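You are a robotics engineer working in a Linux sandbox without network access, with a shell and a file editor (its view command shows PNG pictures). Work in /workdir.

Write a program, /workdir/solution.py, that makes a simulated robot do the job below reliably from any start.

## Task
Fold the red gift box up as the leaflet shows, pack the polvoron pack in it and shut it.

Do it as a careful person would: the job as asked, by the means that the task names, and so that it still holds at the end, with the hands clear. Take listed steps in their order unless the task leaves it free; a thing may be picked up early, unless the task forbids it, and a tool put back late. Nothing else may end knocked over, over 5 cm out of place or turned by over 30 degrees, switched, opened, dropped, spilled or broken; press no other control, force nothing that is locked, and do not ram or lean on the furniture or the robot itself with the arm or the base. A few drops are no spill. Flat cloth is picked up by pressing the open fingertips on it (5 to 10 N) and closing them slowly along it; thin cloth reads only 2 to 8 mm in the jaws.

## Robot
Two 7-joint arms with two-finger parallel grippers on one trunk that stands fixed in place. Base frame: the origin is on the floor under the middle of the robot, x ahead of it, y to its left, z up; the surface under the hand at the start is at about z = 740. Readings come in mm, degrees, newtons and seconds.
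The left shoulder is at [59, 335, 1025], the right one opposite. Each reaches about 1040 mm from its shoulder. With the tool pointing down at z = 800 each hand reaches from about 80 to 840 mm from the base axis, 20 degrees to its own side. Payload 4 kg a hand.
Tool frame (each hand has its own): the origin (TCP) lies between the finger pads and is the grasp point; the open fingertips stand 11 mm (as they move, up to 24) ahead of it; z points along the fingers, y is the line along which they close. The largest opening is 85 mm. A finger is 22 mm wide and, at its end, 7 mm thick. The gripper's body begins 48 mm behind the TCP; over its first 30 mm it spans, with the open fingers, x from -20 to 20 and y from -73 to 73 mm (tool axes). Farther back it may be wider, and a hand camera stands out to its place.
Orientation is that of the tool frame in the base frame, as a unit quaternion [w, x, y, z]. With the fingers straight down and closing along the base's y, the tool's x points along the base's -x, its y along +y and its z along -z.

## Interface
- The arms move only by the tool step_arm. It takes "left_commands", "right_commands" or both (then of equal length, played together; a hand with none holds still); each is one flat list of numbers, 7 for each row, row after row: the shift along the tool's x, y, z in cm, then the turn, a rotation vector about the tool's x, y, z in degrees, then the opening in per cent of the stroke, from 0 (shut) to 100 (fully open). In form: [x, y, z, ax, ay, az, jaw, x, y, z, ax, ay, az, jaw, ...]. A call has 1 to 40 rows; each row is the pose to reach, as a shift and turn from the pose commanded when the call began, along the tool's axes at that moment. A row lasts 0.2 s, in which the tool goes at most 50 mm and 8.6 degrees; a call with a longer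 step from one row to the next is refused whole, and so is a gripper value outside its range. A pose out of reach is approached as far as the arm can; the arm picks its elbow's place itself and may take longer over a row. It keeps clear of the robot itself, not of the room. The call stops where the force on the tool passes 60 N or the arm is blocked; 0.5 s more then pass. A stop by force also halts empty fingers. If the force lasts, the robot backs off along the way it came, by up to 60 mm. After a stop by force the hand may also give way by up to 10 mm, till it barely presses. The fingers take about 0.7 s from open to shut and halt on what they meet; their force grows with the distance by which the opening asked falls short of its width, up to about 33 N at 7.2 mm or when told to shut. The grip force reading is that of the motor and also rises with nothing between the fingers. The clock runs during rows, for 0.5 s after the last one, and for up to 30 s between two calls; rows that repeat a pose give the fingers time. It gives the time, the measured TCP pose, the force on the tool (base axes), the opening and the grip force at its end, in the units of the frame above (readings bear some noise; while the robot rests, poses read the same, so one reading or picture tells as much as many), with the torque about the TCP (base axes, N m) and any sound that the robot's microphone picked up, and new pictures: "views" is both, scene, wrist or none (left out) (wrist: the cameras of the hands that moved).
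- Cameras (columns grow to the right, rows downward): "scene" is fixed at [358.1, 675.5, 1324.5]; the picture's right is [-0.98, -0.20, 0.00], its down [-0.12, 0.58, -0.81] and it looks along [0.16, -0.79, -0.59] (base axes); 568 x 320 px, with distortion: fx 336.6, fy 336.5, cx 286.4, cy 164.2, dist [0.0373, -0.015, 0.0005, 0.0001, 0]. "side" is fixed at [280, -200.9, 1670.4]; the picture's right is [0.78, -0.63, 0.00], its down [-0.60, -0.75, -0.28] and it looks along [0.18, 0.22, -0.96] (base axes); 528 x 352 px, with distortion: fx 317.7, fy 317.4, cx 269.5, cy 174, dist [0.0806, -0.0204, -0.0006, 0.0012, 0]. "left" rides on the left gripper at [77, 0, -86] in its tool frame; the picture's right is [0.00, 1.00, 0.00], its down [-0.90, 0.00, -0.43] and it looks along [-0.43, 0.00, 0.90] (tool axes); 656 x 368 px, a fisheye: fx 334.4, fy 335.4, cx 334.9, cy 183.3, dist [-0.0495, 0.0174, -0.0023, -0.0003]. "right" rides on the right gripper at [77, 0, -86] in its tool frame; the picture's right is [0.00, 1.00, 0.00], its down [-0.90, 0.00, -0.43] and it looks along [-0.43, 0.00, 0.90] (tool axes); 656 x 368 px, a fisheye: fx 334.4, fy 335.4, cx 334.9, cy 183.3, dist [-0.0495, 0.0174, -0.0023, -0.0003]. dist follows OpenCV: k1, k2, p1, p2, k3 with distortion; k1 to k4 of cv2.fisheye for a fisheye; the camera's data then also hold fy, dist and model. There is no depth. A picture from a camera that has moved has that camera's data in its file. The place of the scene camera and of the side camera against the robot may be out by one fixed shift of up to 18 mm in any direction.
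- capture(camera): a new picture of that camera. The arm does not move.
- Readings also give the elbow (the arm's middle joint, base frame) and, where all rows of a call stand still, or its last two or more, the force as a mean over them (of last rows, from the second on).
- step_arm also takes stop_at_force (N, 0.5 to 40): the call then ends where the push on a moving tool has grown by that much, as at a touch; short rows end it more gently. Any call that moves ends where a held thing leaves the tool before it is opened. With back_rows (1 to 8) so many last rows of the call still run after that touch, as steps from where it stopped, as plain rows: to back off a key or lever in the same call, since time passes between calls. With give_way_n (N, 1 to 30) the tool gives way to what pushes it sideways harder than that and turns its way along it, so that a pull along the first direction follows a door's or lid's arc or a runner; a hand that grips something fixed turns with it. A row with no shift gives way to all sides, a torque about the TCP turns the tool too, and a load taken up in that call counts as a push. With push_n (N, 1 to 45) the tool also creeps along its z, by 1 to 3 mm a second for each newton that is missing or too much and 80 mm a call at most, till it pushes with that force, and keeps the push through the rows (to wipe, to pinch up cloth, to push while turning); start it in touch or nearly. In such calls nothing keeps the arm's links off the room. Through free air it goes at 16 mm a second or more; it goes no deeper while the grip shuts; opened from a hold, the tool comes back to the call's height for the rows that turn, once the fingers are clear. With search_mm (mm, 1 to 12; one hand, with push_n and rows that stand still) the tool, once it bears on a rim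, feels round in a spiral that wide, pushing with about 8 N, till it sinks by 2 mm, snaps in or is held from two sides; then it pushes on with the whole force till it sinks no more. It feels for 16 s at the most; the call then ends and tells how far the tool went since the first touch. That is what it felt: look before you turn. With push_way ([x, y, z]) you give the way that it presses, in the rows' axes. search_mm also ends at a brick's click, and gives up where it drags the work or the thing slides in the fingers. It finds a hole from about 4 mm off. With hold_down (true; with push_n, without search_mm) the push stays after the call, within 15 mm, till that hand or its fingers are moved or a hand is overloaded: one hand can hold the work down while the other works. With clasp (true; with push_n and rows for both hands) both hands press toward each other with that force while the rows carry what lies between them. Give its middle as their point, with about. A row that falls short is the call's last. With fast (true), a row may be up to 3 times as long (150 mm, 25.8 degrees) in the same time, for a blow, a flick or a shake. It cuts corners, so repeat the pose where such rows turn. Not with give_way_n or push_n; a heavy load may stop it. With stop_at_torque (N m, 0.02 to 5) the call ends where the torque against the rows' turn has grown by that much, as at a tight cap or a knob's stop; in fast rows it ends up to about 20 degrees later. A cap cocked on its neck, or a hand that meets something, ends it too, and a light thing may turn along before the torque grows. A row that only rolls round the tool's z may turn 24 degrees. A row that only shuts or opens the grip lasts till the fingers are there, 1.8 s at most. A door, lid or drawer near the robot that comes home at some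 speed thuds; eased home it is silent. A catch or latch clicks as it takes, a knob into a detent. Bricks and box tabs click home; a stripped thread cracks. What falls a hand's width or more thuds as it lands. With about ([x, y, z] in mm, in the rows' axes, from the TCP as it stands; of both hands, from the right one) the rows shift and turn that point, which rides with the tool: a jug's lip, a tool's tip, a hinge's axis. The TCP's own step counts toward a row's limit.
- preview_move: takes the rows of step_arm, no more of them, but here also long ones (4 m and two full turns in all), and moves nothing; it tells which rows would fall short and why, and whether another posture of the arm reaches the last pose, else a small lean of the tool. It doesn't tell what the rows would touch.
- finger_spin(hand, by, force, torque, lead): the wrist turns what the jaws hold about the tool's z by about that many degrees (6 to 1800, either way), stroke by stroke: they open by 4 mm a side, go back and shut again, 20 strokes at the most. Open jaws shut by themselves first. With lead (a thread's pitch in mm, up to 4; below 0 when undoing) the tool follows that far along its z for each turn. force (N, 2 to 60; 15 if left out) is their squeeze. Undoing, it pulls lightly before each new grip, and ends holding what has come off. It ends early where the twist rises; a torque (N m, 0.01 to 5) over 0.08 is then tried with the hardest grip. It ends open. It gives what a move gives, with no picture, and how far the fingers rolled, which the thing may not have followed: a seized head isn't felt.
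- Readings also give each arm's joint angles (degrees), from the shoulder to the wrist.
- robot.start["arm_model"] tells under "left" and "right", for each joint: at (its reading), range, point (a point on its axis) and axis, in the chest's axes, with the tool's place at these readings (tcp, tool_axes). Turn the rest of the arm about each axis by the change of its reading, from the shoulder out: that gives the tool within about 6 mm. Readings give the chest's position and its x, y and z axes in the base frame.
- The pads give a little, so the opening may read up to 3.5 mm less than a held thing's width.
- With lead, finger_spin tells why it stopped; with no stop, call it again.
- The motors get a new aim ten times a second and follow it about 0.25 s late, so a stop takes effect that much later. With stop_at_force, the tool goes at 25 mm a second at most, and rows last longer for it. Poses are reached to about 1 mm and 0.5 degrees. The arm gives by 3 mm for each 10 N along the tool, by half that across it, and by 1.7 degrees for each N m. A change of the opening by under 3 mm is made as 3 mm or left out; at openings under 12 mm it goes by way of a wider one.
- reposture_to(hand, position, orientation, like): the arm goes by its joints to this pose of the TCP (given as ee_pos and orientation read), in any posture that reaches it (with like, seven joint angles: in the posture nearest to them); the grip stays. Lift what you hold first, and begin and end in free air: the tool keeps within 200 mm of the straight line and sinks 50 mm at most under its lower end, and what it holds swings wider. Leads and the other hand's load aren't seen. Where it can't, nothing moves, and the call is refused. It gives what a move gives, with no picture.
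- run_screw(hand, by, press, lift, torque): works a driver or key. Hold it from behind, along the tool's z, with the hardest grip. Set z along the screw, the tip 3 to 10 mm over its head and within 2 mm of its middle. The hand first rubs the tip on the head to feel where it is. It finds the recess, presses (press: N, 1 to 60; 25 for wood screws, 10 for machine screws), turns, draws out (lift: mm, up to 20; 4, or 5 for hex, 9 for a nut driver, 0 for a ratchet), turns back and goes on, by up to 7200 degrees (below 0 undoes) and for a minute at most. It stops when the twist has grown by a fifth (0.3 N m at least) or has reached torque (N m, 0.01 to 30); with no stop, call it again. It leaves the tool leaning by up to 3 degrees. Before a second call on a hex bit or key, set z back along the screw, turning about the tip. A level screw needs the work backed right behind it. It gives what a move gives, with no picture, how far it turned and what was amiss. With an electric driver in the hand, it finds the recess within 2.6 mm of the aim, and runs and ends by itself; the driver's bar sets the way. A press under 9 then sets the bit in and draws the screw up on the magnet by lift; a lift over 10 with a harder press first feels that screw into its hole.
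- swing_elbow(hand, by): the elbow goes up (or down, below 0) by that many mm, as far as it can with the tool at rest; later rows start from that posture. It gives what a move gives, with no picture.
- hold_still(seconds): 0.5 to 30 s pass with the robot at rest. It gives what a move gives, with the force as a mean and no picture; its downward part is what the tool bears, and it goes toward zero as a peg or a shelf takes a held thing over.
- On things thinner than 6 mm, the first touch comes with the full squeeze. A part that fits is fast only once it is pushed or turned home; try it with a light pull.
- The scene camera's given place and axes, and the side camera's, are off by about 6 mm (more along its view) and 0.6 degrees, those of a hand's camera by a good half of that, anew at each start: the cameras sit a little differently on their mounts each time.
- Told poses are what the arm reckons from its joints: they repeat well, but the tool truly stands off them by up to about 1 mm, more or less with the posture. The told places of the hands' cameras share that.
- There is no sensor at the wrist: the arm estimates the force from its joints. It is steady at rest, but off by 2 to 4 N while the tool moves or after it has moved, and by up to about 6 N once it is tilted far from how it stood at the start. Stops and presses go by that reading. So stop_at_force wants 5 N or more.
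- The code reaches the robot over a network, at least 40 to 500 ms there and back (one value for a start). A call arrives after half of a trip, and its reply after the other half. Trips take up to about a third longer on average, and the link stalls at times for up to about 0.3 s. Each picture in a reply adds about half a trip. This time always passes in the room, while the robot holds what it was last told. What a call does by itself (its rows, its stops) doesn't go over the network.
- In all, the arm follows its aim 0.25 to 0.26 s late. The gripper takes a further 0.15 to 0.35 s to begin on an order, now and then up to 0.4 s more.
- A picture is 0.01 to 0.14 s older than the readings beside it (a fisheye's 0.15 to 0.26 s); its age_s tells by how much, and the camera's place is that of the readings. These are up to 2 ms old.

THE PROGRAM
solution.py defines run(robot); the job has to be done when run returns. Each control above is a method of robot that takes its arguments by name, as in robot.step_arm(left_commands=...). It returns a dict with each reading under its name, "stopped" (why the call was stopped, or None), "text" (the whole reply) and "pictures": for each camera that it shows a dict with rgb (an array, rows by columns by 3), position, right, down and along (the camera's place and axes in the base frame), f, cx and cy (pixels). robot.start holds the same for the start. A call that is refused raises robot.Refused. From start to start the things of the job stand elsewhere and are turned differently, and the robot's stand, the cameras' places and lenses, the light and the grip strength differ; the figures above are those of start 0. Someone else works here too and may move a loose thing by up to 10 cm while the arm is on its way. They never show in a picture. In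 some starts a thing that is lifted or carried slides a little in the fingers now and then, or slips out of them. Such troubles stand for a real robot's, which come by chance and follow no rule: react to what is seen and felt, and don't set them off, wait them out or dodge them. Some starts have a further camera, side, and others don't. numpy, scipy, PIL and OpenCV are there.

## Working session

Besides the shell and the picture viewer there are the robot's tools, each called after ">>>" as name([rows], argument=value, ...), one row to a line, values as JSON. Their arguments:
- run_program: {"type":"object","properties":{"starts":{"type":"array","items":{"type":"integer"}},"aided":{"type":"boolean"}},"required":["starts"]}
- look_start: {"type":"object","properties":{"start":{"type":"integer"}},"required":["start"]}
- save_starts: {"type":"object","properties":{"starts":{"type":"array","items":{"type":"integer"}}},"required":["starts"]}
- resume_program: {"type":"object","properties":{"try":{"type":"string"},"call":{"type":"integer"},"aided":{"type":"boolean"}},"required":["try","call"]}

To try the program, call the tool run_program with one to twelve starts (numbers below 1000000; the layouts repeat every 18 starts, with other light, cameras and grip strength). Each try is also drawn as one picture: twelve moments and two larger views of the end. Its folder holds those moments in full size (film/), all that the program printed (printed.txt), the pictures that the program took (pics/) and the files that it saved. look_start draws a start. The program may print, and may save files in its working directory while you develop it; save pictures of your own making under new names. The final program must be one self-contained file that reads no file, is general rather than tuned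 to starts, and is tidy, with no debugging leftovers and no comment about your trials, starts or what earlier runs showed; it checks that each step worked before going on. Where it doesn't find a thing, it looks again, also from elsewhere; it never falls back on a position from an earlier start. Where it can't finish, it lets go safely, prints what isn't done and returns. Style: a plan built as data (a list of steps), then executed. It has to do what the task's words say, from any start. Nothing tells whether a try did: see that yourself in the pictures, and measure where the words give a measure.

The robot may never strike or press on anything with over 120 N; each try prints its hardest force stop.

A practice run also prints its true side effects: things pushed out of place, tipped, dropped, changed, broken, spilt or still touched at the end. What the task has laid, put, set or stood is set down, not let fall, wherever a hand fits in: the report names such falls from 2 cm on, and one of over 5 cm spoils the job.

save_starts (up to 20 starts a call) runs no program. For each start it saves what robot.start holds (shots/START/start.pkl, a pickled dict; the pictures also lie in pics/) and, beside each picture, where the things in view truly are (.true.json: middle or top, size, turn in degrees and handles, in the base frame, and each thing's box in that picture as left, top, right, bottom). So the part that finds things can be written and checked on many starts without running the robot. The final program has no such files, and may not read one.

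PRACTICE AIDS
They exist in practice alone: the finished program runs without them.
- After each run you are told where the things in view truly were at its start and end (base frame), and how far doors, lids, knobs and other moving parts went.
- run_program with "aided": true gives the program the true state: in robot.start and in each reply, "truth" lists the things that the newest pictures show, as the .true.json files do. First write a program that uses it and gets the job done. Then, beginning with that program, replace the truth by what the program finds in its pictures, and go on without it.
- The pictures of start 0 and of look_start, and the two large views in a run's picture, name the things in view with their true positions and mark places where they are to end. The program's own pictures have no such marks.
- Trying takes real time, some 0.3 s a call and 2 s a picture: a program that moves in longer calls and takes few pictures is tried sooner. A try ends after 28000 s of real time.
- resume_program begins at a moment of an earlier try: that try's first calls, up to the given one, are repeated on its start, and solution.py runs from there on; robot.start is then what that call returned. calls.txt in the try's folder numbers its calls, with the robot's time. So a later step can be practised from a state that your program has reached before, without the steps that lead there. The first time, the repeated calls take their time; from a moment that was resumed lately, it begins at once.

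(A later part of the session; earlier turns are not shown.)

```bash
cd /workdir && cat kit.py && cat tail.py && cat mk.sh
```

```text
import numpy as np, cv2, pickle
from scipy.spatial.transform import Rotation as Rot
np.set_printoptions(suppress=True,precision=1,linewidth=200)
def qR(q): return Rot.from_quat([q[1],q[2],q[3],q[0]]).as_matrix()
def Rz(a): return Rot.from_euler('z',a,degrees=True).as_matrix()
def sin(a): return np.sin(np.radians(a))
def cos(a): return np.cos(np.radians(a))
FLIP=np.diag([1.,-1,-1])
def tipz(w):
    y=37.0-(85.0-w)/2
    return 11.0+np.sqrt(57.4**2-y*y)-np.sqrt(57.4**2-37.0**2)
def ori(az,lx,ly): return Rot.from_rotvec([-ly,lx,0],degrees=True).as_matrix()@Rz(az)@FLIP
def unori(R):
    u=-R[:,2]; l=np.degrees(np.arccos(np.clip(u[2],-1,1))); n=np.hypot(u[0],u[1])+1e-12
    lx,ly=l*u[0]/n,l*u[1]/n
    M=Rot.from_rotvec([-ly,lx,0],degrees=True).as_matrix().T@R
    return np.degrees(np.arctan2(M[1,0],M[0,0])),lx,ly
MID={'left':-50,'right':50}
def wrap(a,m=0): return (a-m+180)%360-180+m
SH={'left outer wall':'Lo','left wall top':'Lt','left inner wall':'Li','right outer wall':'Ro','right wall top':'Rt','right inner wall':'Ri','front wall':'F','back wall':'B','lid':'lid','tuck flap':'tk','left lid wing':'Lw','right lid wing':'Rw','left front ear':'LFe','right front ear':'RFe','left back ear':'LBe','right back ear':'RBe'}
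def Q(p,az,lean=0,to=0,w=0,off=(0,0)):
    # box frame pose: point p is the fingertip point off=(tool x, tool y)
    return dict(p=p,az=az,lean=lean,to=to,w=w,off=off)
class Abort(Exception): pass
class K:
    # state vector: tip xyz (base), az, lx, ly, w
    def __init__(s,robot):
        s.r=robot; st=robot.start; s.last=st; s.S={}
        for h in MID: s.sync(h,st); 
        s.o=np.array([0,0,740.]); s.yaw=0; s.ang={}
        s.truth(st,True); s.log={}
        if RES:
            s.S={h:np.array(v) for h,v in RES['S'].items()}; s.o=np.array(RES['o']); s.yaw=RES['yaw']
    def save(s,r):
        s.log[r.get('clock',s.last['clock']+.3)]=dict(S={h:v.tolist() for h,v in s.S.items()},o=s.o.tolist(),yaw=s.yaw); pickle.dump(s.log,open('kstate.pkl','wb'))
    @property
    def B(s): return Rz(s.yaw)
    def sync(s,h,r,w=None):
        R=qR(r[h+'_orientation']); az,lx,ly=unori(R)
        if w is None: w=min(85,max(0,r[h+'_width']))
        az=wrap(az,s.S[h][3] if h in s.S else MID[h])
        s.S[h]=np.r_[np.array(r[h+'_ee_pos'])+R[:,2]*tipz(w),az,lx,ly,w]
    def truth(s,r,show=False,upd=True):
        out=[]
        for t in r.get('truth',[]) or []:
            n=t['name']
            if n=='red gift box':
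                out.append(f"box {t['centre']} yaw {t['yaw']} tilt {t['tilt']}")
                if upd: s.o=np.array(t['centre'][:2]+[740.]); s.yaw=t['yaw']
            elif 'now' in t:
                k=SH[n[13:]]; s.ang[k]=t['now']
                if abs(t['now'])>0.9: out.append(f"{k}={t['now']:.0f}")
        if show: print('   T:',' '.join(sorted(set(out))))
    def state(s,h,q):
        if not isinstance(q,dict): return np.array(q,float)
        az=wrap(q['az']+s.yaw,MID[h]); to=q['to']+s.yaw; lx,ly=q['lean']*cos(to),q['lean']*sin(to)
        return np.r_[s.o+s.B@np.array(q['p'],float)-ori(az,lx,ly)@np.r_[q['off'],0],az,lx,ly,q['w']]
    @staticmethod
    def tcp(v):
        R=ori(*v[3:6]); return v[:3]-R[:,2]*tipz(v[6]),R
    def go(s,L=None,R=None,v=35,hold=1,tag='',upd=False,va=7.5,**k):
        ways={h:[s.state(h,q) for q in (w if isinstance(w,list) else [w])] for h,w in(('left',L),('right',R)) if w is not None}
        m=max(len(w) for w in ways.values()); n=np.ones(m,int)
        for h,w in ways.items():
            w+= [w[-1]]*(m-len(w)); cur=s.S[h]
            for i,q in enumerate(w):
                d=q-cur
                n[i]=max(n[i],int(np.ceil(max(np.linalg.norm(d[:3])/v,(abs(d[3])+np.hypot(d[4],d[5]))/va,abs(d[6])/20)-1e-6)));cur=q
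        rows={}
        for h,w in ways.items():
            cur=s.S[h]; rows[h]=[]
            for q,mm in zip(w,n): rows[h]+=[cur+(q-cur)*i/mm for i in range(1,mm+1)]; cur=q
            rows[h]+=[cur]*hold
        N=n.sum()+hold
        for a in range(0,N,40):
            kw=dict(k)
            if a+40<N: kw.pop('views',None)
            for h in rows:
                p0,R0=s.tcp(s.S[h]); f=[]
                for q in rows[h][a:a+40]:
                    p,R_=s.tcp(q); f+=list(R0.T@(p-p0)/10)+list(Rot.from_matrix(R0.T@R_).as_rotvec(degrees=True))+[min(100,max(0,q[6]/.85))]
                kw[h+'_commands']=[float(x) for x in f]
            r=s.r.step_arm(**kw); s.last=r
            for h in rows:
                s.S[h]=rows[h][min(a+39,N-1)]
                short=f'{h} hand out of reach' in r['text']
                if r['stopped'] or 'push_n' in k or short: s.sync(h,r,s.S[h][6])
                if short and (tag is None or a+40<N): s.show(r,[h],'SHORT')
            s.save(r)
            if 'out of reach' in r['text'] or (r['stopped'] and not k.get('stop_at_force')): s.show(r,ways,'ABORT '+str(tag)); raise Abort
            if r['stopped']: break
        if tag is not None or r['stopped']: s.show(r,ways,tag)
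        if 'views' in k: s.truth(r,True,upd)
        return r
    def tip(s,h,r=None):
        r=r or s.last; R=qR(r[h+'_orientation'])
        return s.B.T@(np.array(r[h+'_ee_pos'])+R[:,2]*tipz(max(0,r[h+'_width']))-s.o)
    def show(s,r,hs,tag):
        snd=[l.replace('approached as far as the arm can','').replace('(1 is at the shoulder)','') for l in r['text'].split('\n') if not l.startswith(('left_','right_','chest','clock','stopped','left joints','right joints'))]
        print(f"{tag} t{r['clock']:.1f}",' '.join(f"{h[0].upper()}{s.tip(h,r)} F{np.round(s.B.T@np.array(r.get(h+'_mean force',r[h+'_contact_force']))).astype(int)} w{r[h+'_width']:.0f} j7 {r[h+'_joint angles'][6]:.0f}" for h in hs),(r['stopped'] or '')[:70],' '.join(snd)[:170])
    def look(s,*cams,upd=False):
        for c in cams:
            r=s.r.capture(camera=c); s.truth(r,True,upd); s.save(r)
        return r
Z=np.array([0,0,1.])
def U(a): return np.array([cos(a),sin(a),0])
def G(k,h,w,**kw): return k.go(**{h[0].upper():w},**kw)
def pry(k,h,edge,d,L,az,pre=7,lk=.5,amax=50,press=-2,l0=0):
    u=U(d); e=np.array([edge[0],edge[1],0.])
    off=(11*round(cos(az-d)),0)
    P=lambda s,z,l=0: Q(e+u*s+Z*(z+22*sin(l0)*(l==0)),az,l0+l,d+180,off=off)
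    G(k,h,P(-7,20),tag=None); G(k,h,[P(-7,4),P(-7,1),P(-7,press)],hold=1,tag=None)
    G(k,h,P(pre,press),v=3,tag='pre')
    def A(a): return P(L-(L-pre)*cos(a),(L-pre)*sin(a)-1.5,lk*a)
    G(k,h,[A(a) for a in range(5,amax+1,5)],v=4,tag='pry')
    G(k,h,P(-15,35,lk*amax),v=15,tag=None)
def onpanel(H,out,th,r,az,lean,w=0,gap=0):
    # shut fingertip touching the outer face of a panel at angle th, radius r; hand leans toward out
    o=U(out); d=o*cos(th)+Z*sin(th); n=-o*sin(th)+Z*cos(th)
    R=ori(az,lean*cos(out),lean*sin(out))
    sup=7*abs(R[:,1]@n)+11*abs(R[:,0]@n)
    p=np.array(H)+d*r-n*(sup+.85+gap)
    p[2]=max(p[2],1+7*abs(R[2,1])+11*abs(R[2,0]))
    return Q(p,az,lean,out,w)
def WP(H,out,th,r,az,w,dl=0):
    o=U(out); return Q(np.array(H)+(o*cos(th)+Z*sin(th))*r,az,90-th+dl,out,w)
def lidpose(th,ph,w=0,s=80):
    p=np.array([0,51+52.2*cos(th)+s*cos(ph),.85+52.2*sin(th)+s*sin(ph)]); return Q(p,0,90-ph,90,w)
def run(robot):
    try: main(K(robot))
    except Abort: print('aborted')
#!/bin/sh
# mk.sh eN.py [run clock]: build solution.py; with run+clock embeds the state for resume_program and prints the call number
cd /workdir
python3 - "$@" <<'P'
import sys,glob,pickle
a=sys.argv[1:]; res=None
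if len(a)>1:
    d=glob.glob(f'runs/{a[1]}_*')[0]; t=float(a[2]); L=pickle.load(open(d+'/kstate.pkl','rb'))
    c=min(L,key=lambda x:abs(x-t)); res=L[c]
    calls=[l.split() for l in open(d+'/calls.txt')]; n=min(calls,key=lambda l:abs(float(l[1])-c)); print('resume',d[5:],n,c)
open('solution.py','w').write(f'RES={res!r}\n'+open('kit.py').read()+open('p.py').read()+open(a[0]).read()+open('tail.py').read())
P
python3 /workdir/dry.py
```

```bash
cd /workdir && cat p.py && cat e14.py && cat e16.py
```

```text
def side_of(s): return ('right','left') if s>0 else ('left','right')
def carry(k,qs,goal,yaw,v=20):
    o0,y0=k.o.copy(),k.yaw; W={h:[] for h in qs}
    for f in np.linspace(0,1,9)[1:]:
        k.o=o0+(np.r_[goal,740]-o0)*f; k.yaw=y0+(yaw-y0)*f
        for h in qs: W[h].append(k.state(h,qs[h]))
    k.go(**{h[0].upper():W[h] for h in W},v=v,va=6,tag='carry')
def drag(k,goal,yaw):
    P=lambda z,c=3:dict(left=Q([-142.5-c,62+c,z],90),right=Q([142.5+c,-62-c,z],90))
    k.go(*P(120,8).values(),tag=None);k.go(*P(8,8).values(),tag=None);k.go(*[[a,b] for a,b in zip(P(-1.2,8).values(),P(-1.2).values())],v=6,tag='grab')
    carry(k,P(-1.2),goal,yaw)
    k.go(*[[a,b] for a,b in zip(P(3,7).values(),P(100,8).values())],tag=None);k.look('side',upd=True)
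def tuck(k):
    k.go(L=Q([0,260,100],-90),R=Q([0,50,130],90,w=85),tag=None)
    k.go(R=Q([0,150,25],90,35,-90,85),tag=None)
    k.go(R=Q([0,150,-6],90,35,-90,85),v=6)
    pry(k,'left',(0,248),-90,45,-90)
    k.go(R=[Q([0,140,40],90,35,-90,85),Q([-25,-120,100],90)],tag=None)
    k.look('side',upd=True)
def front(k,top=175):
    k.go(L=[Q([0,200,100],-90,20,90,w=85),Q([-25,-5,20],-90,35,90,85)],tag=None)
    k.go(L=Q([-25,-5,-1],-90,35,90,85),v=6)
    pry(k,'right',(-25,-102),90,51,90)
    H=[-25,-51,.85]
    k.go(R=Q([-25,-120,30],0,50,-90),tag=None)
    k.go(R=[Q([-25,-115,6.5],0,50,-90),Q([-25,-99,6.5],0,50,-90)],v=10,tag='under')
    S=lambda t: onpanel(H,-90,t,42,0,np.interp(t,[60,140],[50,35]))
    k.go(R=[S(t) for t in range(20,141,10)],v=10,tag='140')
    k.go(L=[Q([-25,5,15],-90,35,90,85),Q([-25,30,15],-90,35,90,85),Q([-25,30,2],-90,35,90,85)],v=10,tag=None)
    k.go(R=[S(150),S(top)],v=6,tag='top');k.look('side')
    k.go(R=[S(t) for t in range(150,69,-10)],v=12,tag=None);k.look('side',upd=True)
def back(k,F=86):
    H=[-25,-51,.85]
    k.go(R=[Q([-25,-90,70],0,20,-90,30),WP(H,-90,F,70,0,30),WP(H,-90,F,25,0,30)],v=20,tag=None)
    k.go(R=WP(H,-90,F,25,0,0),hold=3,tag='pinch')
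    w=50; lo=(0,-w/2)
    k.go(L=[Q([0,50,40],-90,35,90,85),Q([0,200,90],-45,40,90,w),Q([0,265,30],0,55,90,w,lo)],tag=None)
    k.go(L=[Q([0,262,7],0,55,90,w,lo),Q([0,235,7],0,55,90,w,lo)],v=10,tag='under')
    k.go(L=[Q([0,232,25],0,55,90,w,lo),Q([0,222,55],0,60,90,w,lo),Q([0,171,41],0,64,90,w,lo)],v=10,tag='in')
    k.go(L=Q([0,171,42],0,64,90,0),hold=4,tag='pinch')
    LP=lambda a,b,w=0,s=75: lidpose(a,b,w,s)
    k.go(L=[LP(45,45),LP(80,65),LP(110,80),LP(125,85)],v=12,tag='125');k.look('side')
    k.go(R=WP(H,-90,F,25,0,70),hold=2,tag=None)
    k.go(R=[WP(H,-90,F,90,0,70),Q([0,-240,150],0,20,-90,30)],tag=None);k.look('side')
    k.go(L=[LP(150,95),LP(165,102),LP(180,110),LP(190,114)],v=10,tag='over');k.look('side')
    k.go(L=[LP(150,95),LP(125,82),LP(105,72),LP(86,58,0,72)],v=12);k.look('side',upd=True)
def unlid(k,goal):
    carry(k,dict(left=lidpose(86,58,0,72)),goal,-90)
    k.go(L=lidpose(86,58,30,72),hold=3,tag=None)
    k.go(L=lidpose(86,58,30,160),tag=None);k.look('side',upd=True)
    k.go(L=[Q([-60,60,260],-45),Q([-60,0,240],-90)],R=Q([230,-60,150],-90,20,0),tag=None)
def holdfloor(k,s,x=-30,z=-5):
    h=side_of(s)[1]; out=90+90*s
    G(k,h,[Q([s*x,0,130],-90,20,out),Q([s*x,0,12],-90,25,out)],tag=None); G(k,h,Q([s*x,0,z],-90,25,out),v=6,tag='hold')
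def unhold(k,s,x=-30):
    G(k,side_of(s)[1],[Q([s*x,0,100],-90,25,90+90*s),Q([-s*200,-30,150],-90,25,90+90*s)],tag=None)
def ear(k,s,f,wall=83,top=150,hgt=12):
    h=side_of(s)[0]; X=np.array([s,0,0.]); up=np.array([0,f*cos(wall),sin(wall)]); inn=np.array([0,-f*sin(wall),cos(wall)])
    H=np.array([s*88.4,f*51,.85])+up*hgt; to=90-90*s; to+=-s*12 if f>0 else 0
    def P(t,gap=0):
        lean=np.interp(t,[0,50],[53,42]) if f>0 else 42; R=ori(-90,lean*cos(to),lean*sin(to))
        d=X*cos(t)+inn*sin(t); n=-X*sin(t)+inn*cos(t); r=np.interp(t,[0,90,150],[38,31,39])
        c=H+d*r-n*(.85+gap)-R[:,1]*7*np.clip(3*R[:,1]@n,-1,1)-R[:,0]*11*np.clip(3*R[:,0]@n,-1,1)
        c[2]=max(c[2],np.interp(t,[0,50],[16,9])); return Q(c,-90,lean,to)
    a=P(-48,6); b=dict(a,p=a['p']+[s*35,f*15,0]); c=dict(a,p=a['p']+[s*70,f*15,60])
    G(k,h,[c,b,a],tag=None)
    G(k,h,[P(t) for t in range(-30,top+1,15)],v=10,tag='ear'); k.look('side')
    e=P(75); G(k,h,[P(t) for t in range(top-15,74,-15)]+[dict(e,p=e['p']+[s*40,0,10]),dict(e,p=e['p']+[s*70,0,60])],v=20,tag=None)
def unstick(k,s,y=-22):
    h,g=side_of(s); out=90-90*s
    k.go(**{g[0].upper():[Q([s*60,y,170],-90,20,out+180),Q([s*112,y,15],-90,30,out+180)],h[0].upper():Q([s*240,y,100],out+180,20,out)},tag=None)
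    G(k,g,Q([s*112,y,-9],-90,30,out+180),v=6,tag='hold')
    pry(k,h,(s*198,y),out+180,53,out+180)
    k.go(**{g[0].upper():Q([s*60,0,110],-90,25,out+180),h[0].upper():Q([s*230,-60,100],-90,30,out)},tag=None); k.look('side',upd=True)
def roll(k,s,y=0):
    h=side_of(s)[0]; out=90-90*s
    E=lambda a: np.array([s*cos(a),0,sin(a)])
    def A(o,ph,r,lean,w,which=1):
        n=E(o+ph+90); R=ori(-90,s*lean,0)
        p=np.array([s*90.8,y,.85])+52*E(o)+4.7*E(o+ph/2)+r*E(o+ph)-n*(.85+3.5*abs(R[:,1]@n))
        return Q(p,-90,lean,out,w,(0,which*s*(w/2+3.5)))
    O=lambda x,z,lean,w: Q([s*x,y,z],-90,lean,out,w,(0,-s*w/2))
    G(k,h,[O(225,40,50,30),O(210,6.5,50,30)],tag=None)
    G(k,h,O(184,6.5,50,30),v=10,tag='under')
    G(k,h,[A(8,22,27,50,30,-1),A(25,32,27,50,30,-1),A(42,42,27,45,30,-1)],v=10,tag='40')
    G(k,h,[A(25,25,30,50,30,-1),O(185,25,50,30),O(215,35,50,30),O(215,22,50,0)],v=15,tag=None)
    G(k,h,[A(10,15,36,50,0),A(25,30,36,50,0),A(40,40,36,50,25),A(60,52,35,48,45),A(72,66,33,42,48),O(93,42,35,44)],v=10,tag='90')
    G(k,h,[O(92.5,42,18,37),O(92.5,38,0,31)],v=10,tag='120')
    G(k,h,[O(92.5,24,0,22)],v=6,tag='150')
    G(k,h,[O(92.5,18,0,12)],v=6,hold=2,tag='170')
    G(k,h,Q([s*88.4,y,14],-90,0,out,0),v=6,hold=3,tag='shut')
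    G(k,h,Q([s*88.4,y,-2],-90,0,out,0),v=6,hold=3,tag='press');k.look('side')
    G(k,h,Q([s*88.4,y,16],-90,0,out,25),v=6,hold=3,tag='open')
    G(k,h,Q([s*88.4,y,90],-90,0,out,25),tag=None);k.look('side',h)

EX=np.array([1.,0,0])
def QA(p,axis,xdir,w=0,off=(0,0)):
    z=-np.array(axis)/np.linalg.norm(axis); x=np.array(xdir)-z*(z@xdir); x/=np.linalg.norm(x)
    az,lx,ly=unori(np.c_[x,np.cross(z,x),z]); return Q(p,az,np.hypot(lx,ly),np.degrees(np.arctan2(ly,lx)),w,off)
HL=np.array([0,52.8,53.])
def EV(a): return np.array([0,cos(a),sin(a)])
def pack(k):
    t=[t for t in k.look('side')['truth'] if t['name']=='polvoron pack'][0]
    o,y=k.o,k.yaw; k.o=np.r_[t['centre'][:2],740.]; k.yaw=t['yaw']
    k.go(R=[Q([0,0,150],180,w=80),Q([0,0,11],180,w=80)],tag='at')
    k.go(R=Q([0,0,11],180,w=49),hold=3,tag='grip'); print(k.last['right_grasp_force'])
    k.go(R=Q([0,0,120],180,w=49),tag='up')
    k.o,k.yaw=o,y
    k.go(R=[Q([0,0,120],180,w=49),Q([0,0,30],180,w=49)],tag='over')
    k.go(R=Q([0,0,12],180,w=49),v=5,tag='down')
    k.go(R=Q([0,0,12],180,w=60),hold=3,tag='open')
    k.go(R=[Q([0,0,100],180,w=60),Q([200,0,150],180,w=60)],tag=None);k.look('side',upd=True)
def lidgrip(k,s,w,u=80,ph=58,tilt=15):
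    ax=EV(ph)*cos(tilt)-s*EX*sin(tilt)
    return QA(HL+EV(ph)*80+s*22*EX+ax*(u-80),ax,s*EX,w)
def wing(k,s,ph=58,top=180,r=32,u=66):
    h,g=side_of(s); e=EV(ph); n=EV(ph+90); X=s*EX
    G(k,g,[lidgrip(k,s,40,190),lidgrip(k,s,40)],tag=None); G(k,g,lidgrip(k,s,0),hold=3,tag='pinch')
    H=HL+X*82.4+e*u
    def P(t,gap=0):
        b=np.interp(t,[60,170],[0,25]); ax=(e*cos(45)+X*sin(45))*cos(b)+n*sin(b); q=QA(H,ax,n); R=ori(q['az'],q['lean']*cos(q['to']),q['lean']*sin(q['to']))
        d=X*cos(t)+n*sin(t); m=-X*sin(t)+n*cos(t)
        q['p']=H+d*r-m*(.85+gap)-R[:,1]*7*np.clip(3*R[:,1]@m,-1,1)-R[:,0]*11*np.clip(3*R[:,0]@m,-1,1); return q
    a=P(0,10); G(k,h,[dict(a,p=a['p']+X*70+Z*30),dict(a,p=a['p']+X*40),a],tag=None)
    G(k,h,[P(t) for t in range(0,top+1,15)],v=10,tag='wing'); k.look('side')
    b=P(75); G(k,h,[P(t) for t in range(top-15,74,-15)]+[dict(b,p=b['p']+X*50+Z*10),dict(b,p=b['p']+X*100+Z*50)],v=20,tag=None)
def unpinch(k,s):
    g=side_of(s)[1]
    G(k,g,lidgrip(k,s,40),hold=3,tag=None); a=lidgrip(k,s,40,180); G(k,g,[a,dict(a,p=a['p']-s*EX*170)],tag=None); k.look('side',upd=True)
def main(k):
    drag(k,(400,130),0);tuck(k);front(k);back(k);unlid(k,(390,150))
    unstick(k,1);holdfloor(k,1);ear(k,1,-1);ear(k,1,1);roll(k,1)
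def main(k):
    k.go(R=Q([200,-30,150],-90,25,0),tag=None)
    unhold(k,1)
    unstick(k,-1);holdfloor(k,-1);ear(k,-1,-1,88);ear(k,-1,1,88);roll(k,-1)
    k.go(L=Q([-200,-30,150],-90,25,180),tag=None);unhold(k,-1);k.look('side',upd=True)
    pack(k)
    wing(k,1);unpinch(k,1);wing(k,-1);k.look('side','scene')
```

>>> resume_program(try="025_start4", call=97, aided=true)

```text
start 4: the program ran to its end; ended at 335 s after 58 calls; force stops 0; side effects: none; picture: runs/026_start4/film.png
truly, at the start (base frame, mm): red gift box middle [383.0, 96.0, 741.0], turned -90.0 degrees; polvoron pack middle [426.0, -288.0, 753.0], turned -91.0 degrees; red gift box inside top [387.0, 96.0, 742.0], turned -90.0 degrees; red gift box left lid wing middle [537.0, 198.0, 741.0], turned to 0.0 degrees (shut 90.0, open 0.0); red gift box left back ear middle [458.0, 207.0, 741.0], turned to 0.0 degrees (shut 90.0, open 0.0); red gift box lid middle [536.0, 96.0, 741.0], turned to -0.0 degrees (shut 90.0, open 0.0); red gift box back wall middle [460.0, 96.0, 741.0], turned to -0.0 degrees (shut 90.0, open 0.0); red gift box tuck flap middle [608.0, 96.0, 741.0], turned to -0.0 degrees (shut 90.0, open 0.0); red gift box left outer wall middle [383.0, 213.0, 741.0], turned to -0.0 degrees (shut 90.0, open 0.0); red gift box left wall top middle [383.0, 242.0, 741.0], turned to -0.0 degrees (shut 90.0, open 0.0); red gift box left inner wall middle [383.0, 269.0, 741.0], turned to -0.0 degrees (shut 90.0, open 0.0); red gift box right inner wall middle [382.0, -76.0, 741.0], turned to -0.0 degrees (shut 90.0, open 0.0); red gift box right lid wing middle [537.0, -6.0, 741.0], turned to 0.0 degrees (shut 90.0, open 0.0); red gift box right wall top middle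 [382.0, -49.0, 741.0], turned to -0.0 degrees (shut 90.0, open 0.0); red gift box right back ear middle [458.0, -14.0, 741.0], turned to 0.0 degrees (shut 90.0, open 0.0); red gift box left front ear middle [308.0, 207.0, 741.0], turned to -0.0 degrees (shut 90.0, open 0.0)
truly, at the end (base frame, mm): red gift box middle [399.0, 140.0, 741.0], turned -92.0 degrees; polvoron pack middle [398.0, 141.0, 755.0], turned -92.0 degrees; red gift box inside top [403.0, 140.0, 742.0], turned -92.0 degrees; red gift box tuck flap middle [513.0, 136.0, 898.0], turned to 8.2 degrees (shut 90.0, open 0.0); red gift box right lid wing middle [459.0, 56.0, 847.0], turned to 91.1 degrees (shut 90.0, open 0.0); red gift box lid middle [477.0, 138.0, 835.0], turned to -31.1 degrees (shut 90.0, open 0.0); red gift box left lid wing middle [482.0, 239.0, 836.0], turned to 0.2 degrees (shut 90.0, open 0.0); red gift box back wall middle [450.0, 138.0, 767.0], turned to 88.9 degrees (shut 90.0, open 0.0); red gift box right wall top middle [396.0, 52.0, 793.0], turned to 96.0 degrees (shut 90.0, open 0.0); red gift box left inner wall middle [402.0, 243.0, 798.0], turned to 72.0 degrees (shut 90.0, open 0.0); red gift box left wall top middle [403.0, 265.0, 783.0], turned to 28.9 degrees (shut 90.0, open 0.0); red gift box left back ear middle [431.0, 229.0, 766.0], turned to 86.1 degrees (shut 90.0, open 0.0); red gift box right inner wall middle [396.0, 54.0, 767.0], turned to 83.1 degrees (shut 90.0, open 0.0); red gift box right outer wall middle [395.0, 49.0, 767.0], turned to 89.5 degrees (shut 90.0, open 0.0); red gift box left outer wall middle [402.0, 248.0, 761.0], turned to 49.8 degrees (shut 90.0, open 0.0); red gift box right front ear middle [366.0, 53.0, 766.0], turned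 to 89.4 degrees (shut 90.0, open 0.0)
truly, parts that move: red gift box left lid wing turns from 90 (shut) to 0 (open) degrees: 0 at the start, 0 to 0.2 on the way, 0.2 at the end; red gift box left back ear turns from 90 (shut) to 0 (open) degrees: 0 at the start, -81.9 to 148.2 on the way, 86.1 at the end; red gift box lid turns from 90 (shut) to 0 (open) degrees: -0 at the start, -59.1 to -0 on the way, -31.1 at the end; red gift box back wall turns from 90 (shut) to 0 (open) degrees: -0 at the start, -0 to 169.1 on the way, 88.9 at the end; red gift box tuck flap turns from 90 (shut) to 0 (open) degrees: -0 at the start, -1.7 to 8.7 on the way, 8.2 at the end; red gift box left outer wall turns from 90 (shut) to 0 (open) degrees: -0 at the start, -0 to 90.6 on the way, 49.8 at the end; red gift box left wall top turns from 90 (shut) to 0 (open) degrees: -0 at the start, -0.1 to 57.9 on the way, 28.9 at the end; red gift box left inner wall turns from 90 (shut) to 0 (open) degrees: -0 at the start, -0 to 133.8 on the way, 72 at the end
=90 RFe=90 Ri=83 Ro=90 Rt=97 box [396.0, 148.0, 741.0] yaw -90.0 tilt 0 lid=-30
ear t246.9 L[-58.9  20.2   9.4] F[-1 -2  0] w0 j7 122  
   T: B=88 F=88 LBe=148 LFe=78 Li=17 RBe=90 RFe=90 Ri=83 Ro=90 Rt=97 box [396.0, 148.0, 741.0] yaw -90.0 tilt 0
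under t253.5 L[-174.2   -0.7   18. ] F[-4 -1  1] w30 j7 160  
40 t256.9 L[-125.     0.4   79.3] F[-4 -3  0] w30 j7 146  
90 t264.8 L[-74.8   0.2  55.5] F[-3  0  1] w44 j7 127  
120 t267.6 L[-77.    0.2  38.2] F[-1  0  0] w31 j7 98  
150 t269.1 L[-80.9  -0.4  24.1] F[0 0 0] w21 j7 97  
170 t270.6 L[-85.3  -0.1  17.9] F[ 2 -1  2] w12 j7 97  
shut t272.1 L[-88.1   0.4  14.7] F[0 0 3] w6 j7 97  
press t274.0 L[-88.    1.    8.3] F[-2 -2 28] w6 j7 96  
   T: B=88 F=88 LBe=90 LFe=90 Li=122 Lo=90 Lt=58 RBe=89 RFe=89 Ri=82 Ro=90 Rt=98 box [396.0, 147.0, 741.0] yaw -90.0 tilt 0
open t276.2 L[-88.8  -0.7  15.7] F[-2 -1  0] w25 j7 97  
   T: B=88 F=88 LBe=86 LFe=86 Li=72 Lo=51 Lt=29 RBe=89 RFe=89 Ri=82 Ro=90 Rt=98 box [396.0, 147.0, 741.0] yaw -90.0 tilt 0
   T: B=88 F=88 LBe=86 LFe=86 Li=72 Lo=51 Lt=29 RBe=89 RFe=89 Ri=82 Ro=90 Rt=98 box [396.0, 147.0, 741.0] yaw -90.0 tilt 0
   T: LBe=86 LFe=85 Li=72 Lo=50 Lt=29 RBe=89 RFe=89 Ri=83 Ro=90 Rt=97 box [394.0, 141.0, 741.0] yaw -91.0 tilt 0 lid=-30
   T: LBe=86 LFe=85 Li=72 Lo=50 Lt=29 RBe=89 RFe=89 Ri=83 Ro=90 Rt=97 box [394.0, 141.0, 741.0] yaw -91.0 tilt 0 lid=-30
at t288.8 R[-0.2  0.1 10.3] F[0 1 0] w80 j7 58  
grip t290.5 R[-0.4 -0.2 10.8] F[ 0  0 -1] w52 j7 59  
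6.6
up t292.2 R[  0.1  -0.4 120.4] F[ 0  0 -1] w52 j7 67  
over t296.3 R[ 0.2 -0.2 30.4] F[ 0  0 -2] w52 j7 19  
down t298.0 R[ 0.6 -0.7 12.4] F[-1  0  0] w52 j7 19  
open t299.5 R[ 0.2 -0.8 12.4] F[-1 -1  1] w60 j7 19  
   T: LBe=85 LFe=85 Li=72 Lo=50 Lt=29 RBe=89 RFe=89 Ri=83 Ro=90 Rt=96 box [398.0, 140.0, 741.0] yaw -92.0 tilt 0 lid=-30
pinch t309.8 L[ 22.3  96.3 120.4] F[-1 -1  1] w2 j7 53  
wing t319.2 R[ 47.3  74.6 112.6] F[ 3 -5  3] w0 j7 116  
   T: B=88 F=88 LBe=86 Li=72 RBe=89 RFe=89 Ri=83 Ro=90 Rt=96 Rw=172 box [399.0, 141.0, 741.0] yaw -92.0 tilt 0 lid=-31 tk=2
   T: LBe=86 Li=72 Lo=50 Lt=29 RBe=89 RFe=89 Ri=83 Ro=90 Rt=96 Rw=91 box [399.0, 140.0, 741.0] yaw -92.0 tilt 0 lid=-31 tk=8
SHORT t334.9 R[ 32.6 139.5 205.2] F[0 0 0] w38 j7 55  right hand out of reach, : row 14 (row 14: joint 4, 6 at its end ; short by 16.0 mm and 6.0 degrees)
ABORT None t334.9 R[ 32.6 139.5 205.2] F[0 0 0] w38 j7 55  right hand out of reach, : row 14 (row 14: joint 4, 6 at its end ; short by 16.0 mm and 6.0 degrees)
aborted
```

```bash
cd /workdir && tail -22 runs/025_start4/printed.txt | cut -c1-220; echo; cat runs/026_start4/printed.txt | head -30 | cut -c1-220
```

```text
ear t158.9 R[ 60.  -21.7  11.4] F[1 0 0] w0 j7 115  
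   T: B=89 F=82 LBe=-42 LFe=-33 RBe=-42 RFe=148 Ri=3 Rt=12 box [393.0, 154.0, 741.0] yaw -91.0 tilt 0 lid=-31
ear t169.4 R[59.3 21.2 10. ] F[ 1 -1 -1] w0 j7 128  
   T: B=86 F=82 LBe=-42 LFe=-33 RBe=148 RFe=77 Ri=3 Rt=12 box [393.0, 154.0, 741.0] yaw -91.0 tilt 0 lid=-30
under t176.1 R[174.4  -0.9  18.6] F[2 0 0] w30 j7 127  
40 t178.8 R[125.2  -0.1  79.5] F[ 1 -1  0] w30 j7 118  
90 t186.6 R[75.5 -0.2 55.5] F[1 1 2] w45 j7 114  
   T: B=83 F=82 LBe=-41 LFe=-33 RBe=90 RFe=90 Ri=15 Ro=90 Rt=52 box [393.0, 154.0, 741.0] yaw -91.0 tilt 0 lid=-30
120 t189.0 R[76.9 -0.5 39.8] F[1 0 3] w30 j7 105  
   T: B=83 F=82 LBe=-41 LFe=-33 RBe=90 RFe=93 Ri=33 Ro=90 Rt=86 box [393.0, 154.0, 741.0] yaw -91.0 tilt 0 lid=-30
150 t190.7 R[81.9 -0.5 24.3] F[-2  0  2] w22 j7 104  
   T: B=83 F=83 LBe=-41 LFe=-33 RBe=89 RFe=90 Ri=64 Ro=89 Rt=88 box [393.0, 154.0, 741.0] yaw -91.0 tilt 0 lid=-30
170 t193.4 R[86.2  0.5 19.5] F[-1 -1  6] w11 j7 104  
   T: B=84 F=83 LBe=-41 LFe=-33 RBe=89 RFe=89 Ri=96 Ro=89 Rt=77 box [393.0, 154.0, 741.0] yaw -91.0 tilt 0 lid=-30
shut t195.1 R[88.5 -0.1 16.7] F[0 0 7] w6 j7 104  
   T: B=83 F=83 LBe=-41 LFe=-33 RBe=90 RFe=90 Ri=107 Ro=90 Rt=73 box [393.0, 154.0, 741.0] yaw -91.0 tilt 0 lid=-30
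press t197.3 R[88.2  0.5 12.5] F[ 7 -5 29] w6 j7 104  heard: click
   T: B=87 F=87 LBe=-41 LFe=-33 RBe=90 RFe=90 Ri=88 Ro=90 Rt=93 box [393.0, 154.0, 741.0] yaw -91.0 tilt 0 lid=-30
open t199.5 R[88.6 -0.7 16. ] F[ 1  0 -1] w25 j7 104  
   T: B=88 F=88 LBe=-41 LFe=-33 RBe=89 RFe=89 Ri=89 Ro=89 Rt=91 box [393.0, 154.0, 741.0] yaw -91.0 tilt 0 lid=-30
   T: B=88 F=88 LBe=-41 LFe=-33 RBe=89 RFe=89 Ri=89 Ro=89 Rt=91 box [393.0, 154.0, 741.0] yaw -91.0 tilt 0 lid=-30
   T: B=88 F=88 LBe=-41 LFe=-33 RBe=89 RFe=89 Ri=89 Ro=89 Rt=91 box [393.0, 154.0, 741.0] yaw -91.0 tilt 0 lid=-30

   T: B=88 F=88 LBe=-41 LFe=-33 RBe=89 RFe=89 Ri=89 Ro=89 Rt=91 box [393.0, 154.0, 741.0] yaw -91.0 tilt 0 lid=-30
hold t212.2 R[-113.2  -21.5    1.8] F[ 6 -2 16] w0 j7 104  
pre t217.2 L[-210.   -21.9   -0.2] F[-17   1   6] w0 j7 37  
pry t220.3 L[-183.8  -22.5   28.7] F[-2  0 -1] w0 j7 70  
   T: B=88 F=88 LBe=-41 LFe=-33 Li=17 Ri=89 Ro=90 Rt=91 box [396.0, 148.0, 741.0] yaw -90.0 tilt 0 lid=-30 tk=8
hold t229.3 R[26.8  1.3 14.4] F[ 2 -3 36] w0 j7 112  
ear t236.3 L[-60.1 -20.    9.6] F[-2 -1  1] w0 j7 128  
   T: B=88 F=88 LBe=-41 LFe=148 Li=17 RBe=90 RFe=90 Ri=83 Ro=90 Rt=97 box [396.0, 148.0, 741.0] yaw -90.0 tilt 0 lid=-30
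ear t246.9 L[-58.9  20.2   9.4] F[-1 -2  0] w0 j7 122  
   T: B=88 F=88 LBe=148 LFe=78 Li=17 RBe=90 RFe=90 Ri=83 Ro=90 Rt=97 box [396.0, 148.0, 741.0] yaw -90.0 tilt 0
under t253.5 L[-174.2   -0.7   18. ] F[-4 -1  1] w30 j7 160  
40 t256.9 L[-125.     0.4   79.3] F[-4 -3  0] w30 j7 146  
90 t264.8 L[-74.8   0.2  55.5] F[-3  0  1] w44 j7 127  
120 t267.6 L[-77.    0.2  38.2] F[-1  0  0] w31 j7 98  
150 t269.1 L[-80.9  -0.4  24.1] F[0 0 0] w21 j7 97  
170 t270.6 L[-85.3  -0.1  17.9] F[ 2 -1  2] w12 j7 97  
shut t272.1 L[-88.1   0.4  14.7] F[0 0 3] w6 j7 97  
press t274.0 L[-88.    1.    8.3] F[-2 -2 28] w6 j7 96  
   T: B=88 F=88 LBe=90 LFe=90 Li=122 Lo=90 Lt=58 RBe=89 RFe=89 Ri=82 Ro=90 Rt=98 box [396.0, 147.0, 741.0] yaw -90.0 tilt 0
open t276.2 L[-88.8  -0.7  15.7] F[-2 -1  0] w25 j7 97  
   T: B=88 F=88 LBe=86 LFe=86 Li=72 Lo=51 Lt=29 RBe=89 RFe=89 Ri=82 Ro=90 Rt=98 box [396.0, 147.0, 741.0] yaw -90.0 tilt 0
   T: B=88 F=88 LBe=86 LFe=86 Li=72 Lo=51 Lt=29 RBe=89 RFe=89 Ri=82 Ro=90 Rt=98 box [396.0, 147.0, 741.0] yaw -90.0 tilt 0
   T: LBe=86 LFe=85 Li=72 Lo=50 Lt=29 RBe=89 RFe=89 Ri=83 Ro=90 Rt=97 box [394.0, 141.0, 741.0] yaw -91.0 tilt 0 lid=-30
   T: LBe=86 LFe=85 Li=72 Lo=50 Lt=29 RBe=89 RFe=89 Ri=83 Ro=90 Rt=97 box [394.0, 141.0, 741.0] yaw -91.0 tilt 0 lid=-30
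at t288.8 R[-0.2  0.1 10.3] F[0 1 0] w80 j7 58  
grip t290.5 R[-0.4 -0.2 10.8] F[ 0  0 -1] w52 j7 59  
6.6
up t292.2 R[  0.1  -0.4 120.4] F[ 0  0 -1] w52 j7 67  
over t296.3 R[ 0.2 -0.2 30.4] F[ 0  0 -2] w52 j7 19  
down t298.0 R[ 0.6 -0.7 12.4] F[-1  0  0] w52 j7 19  
```

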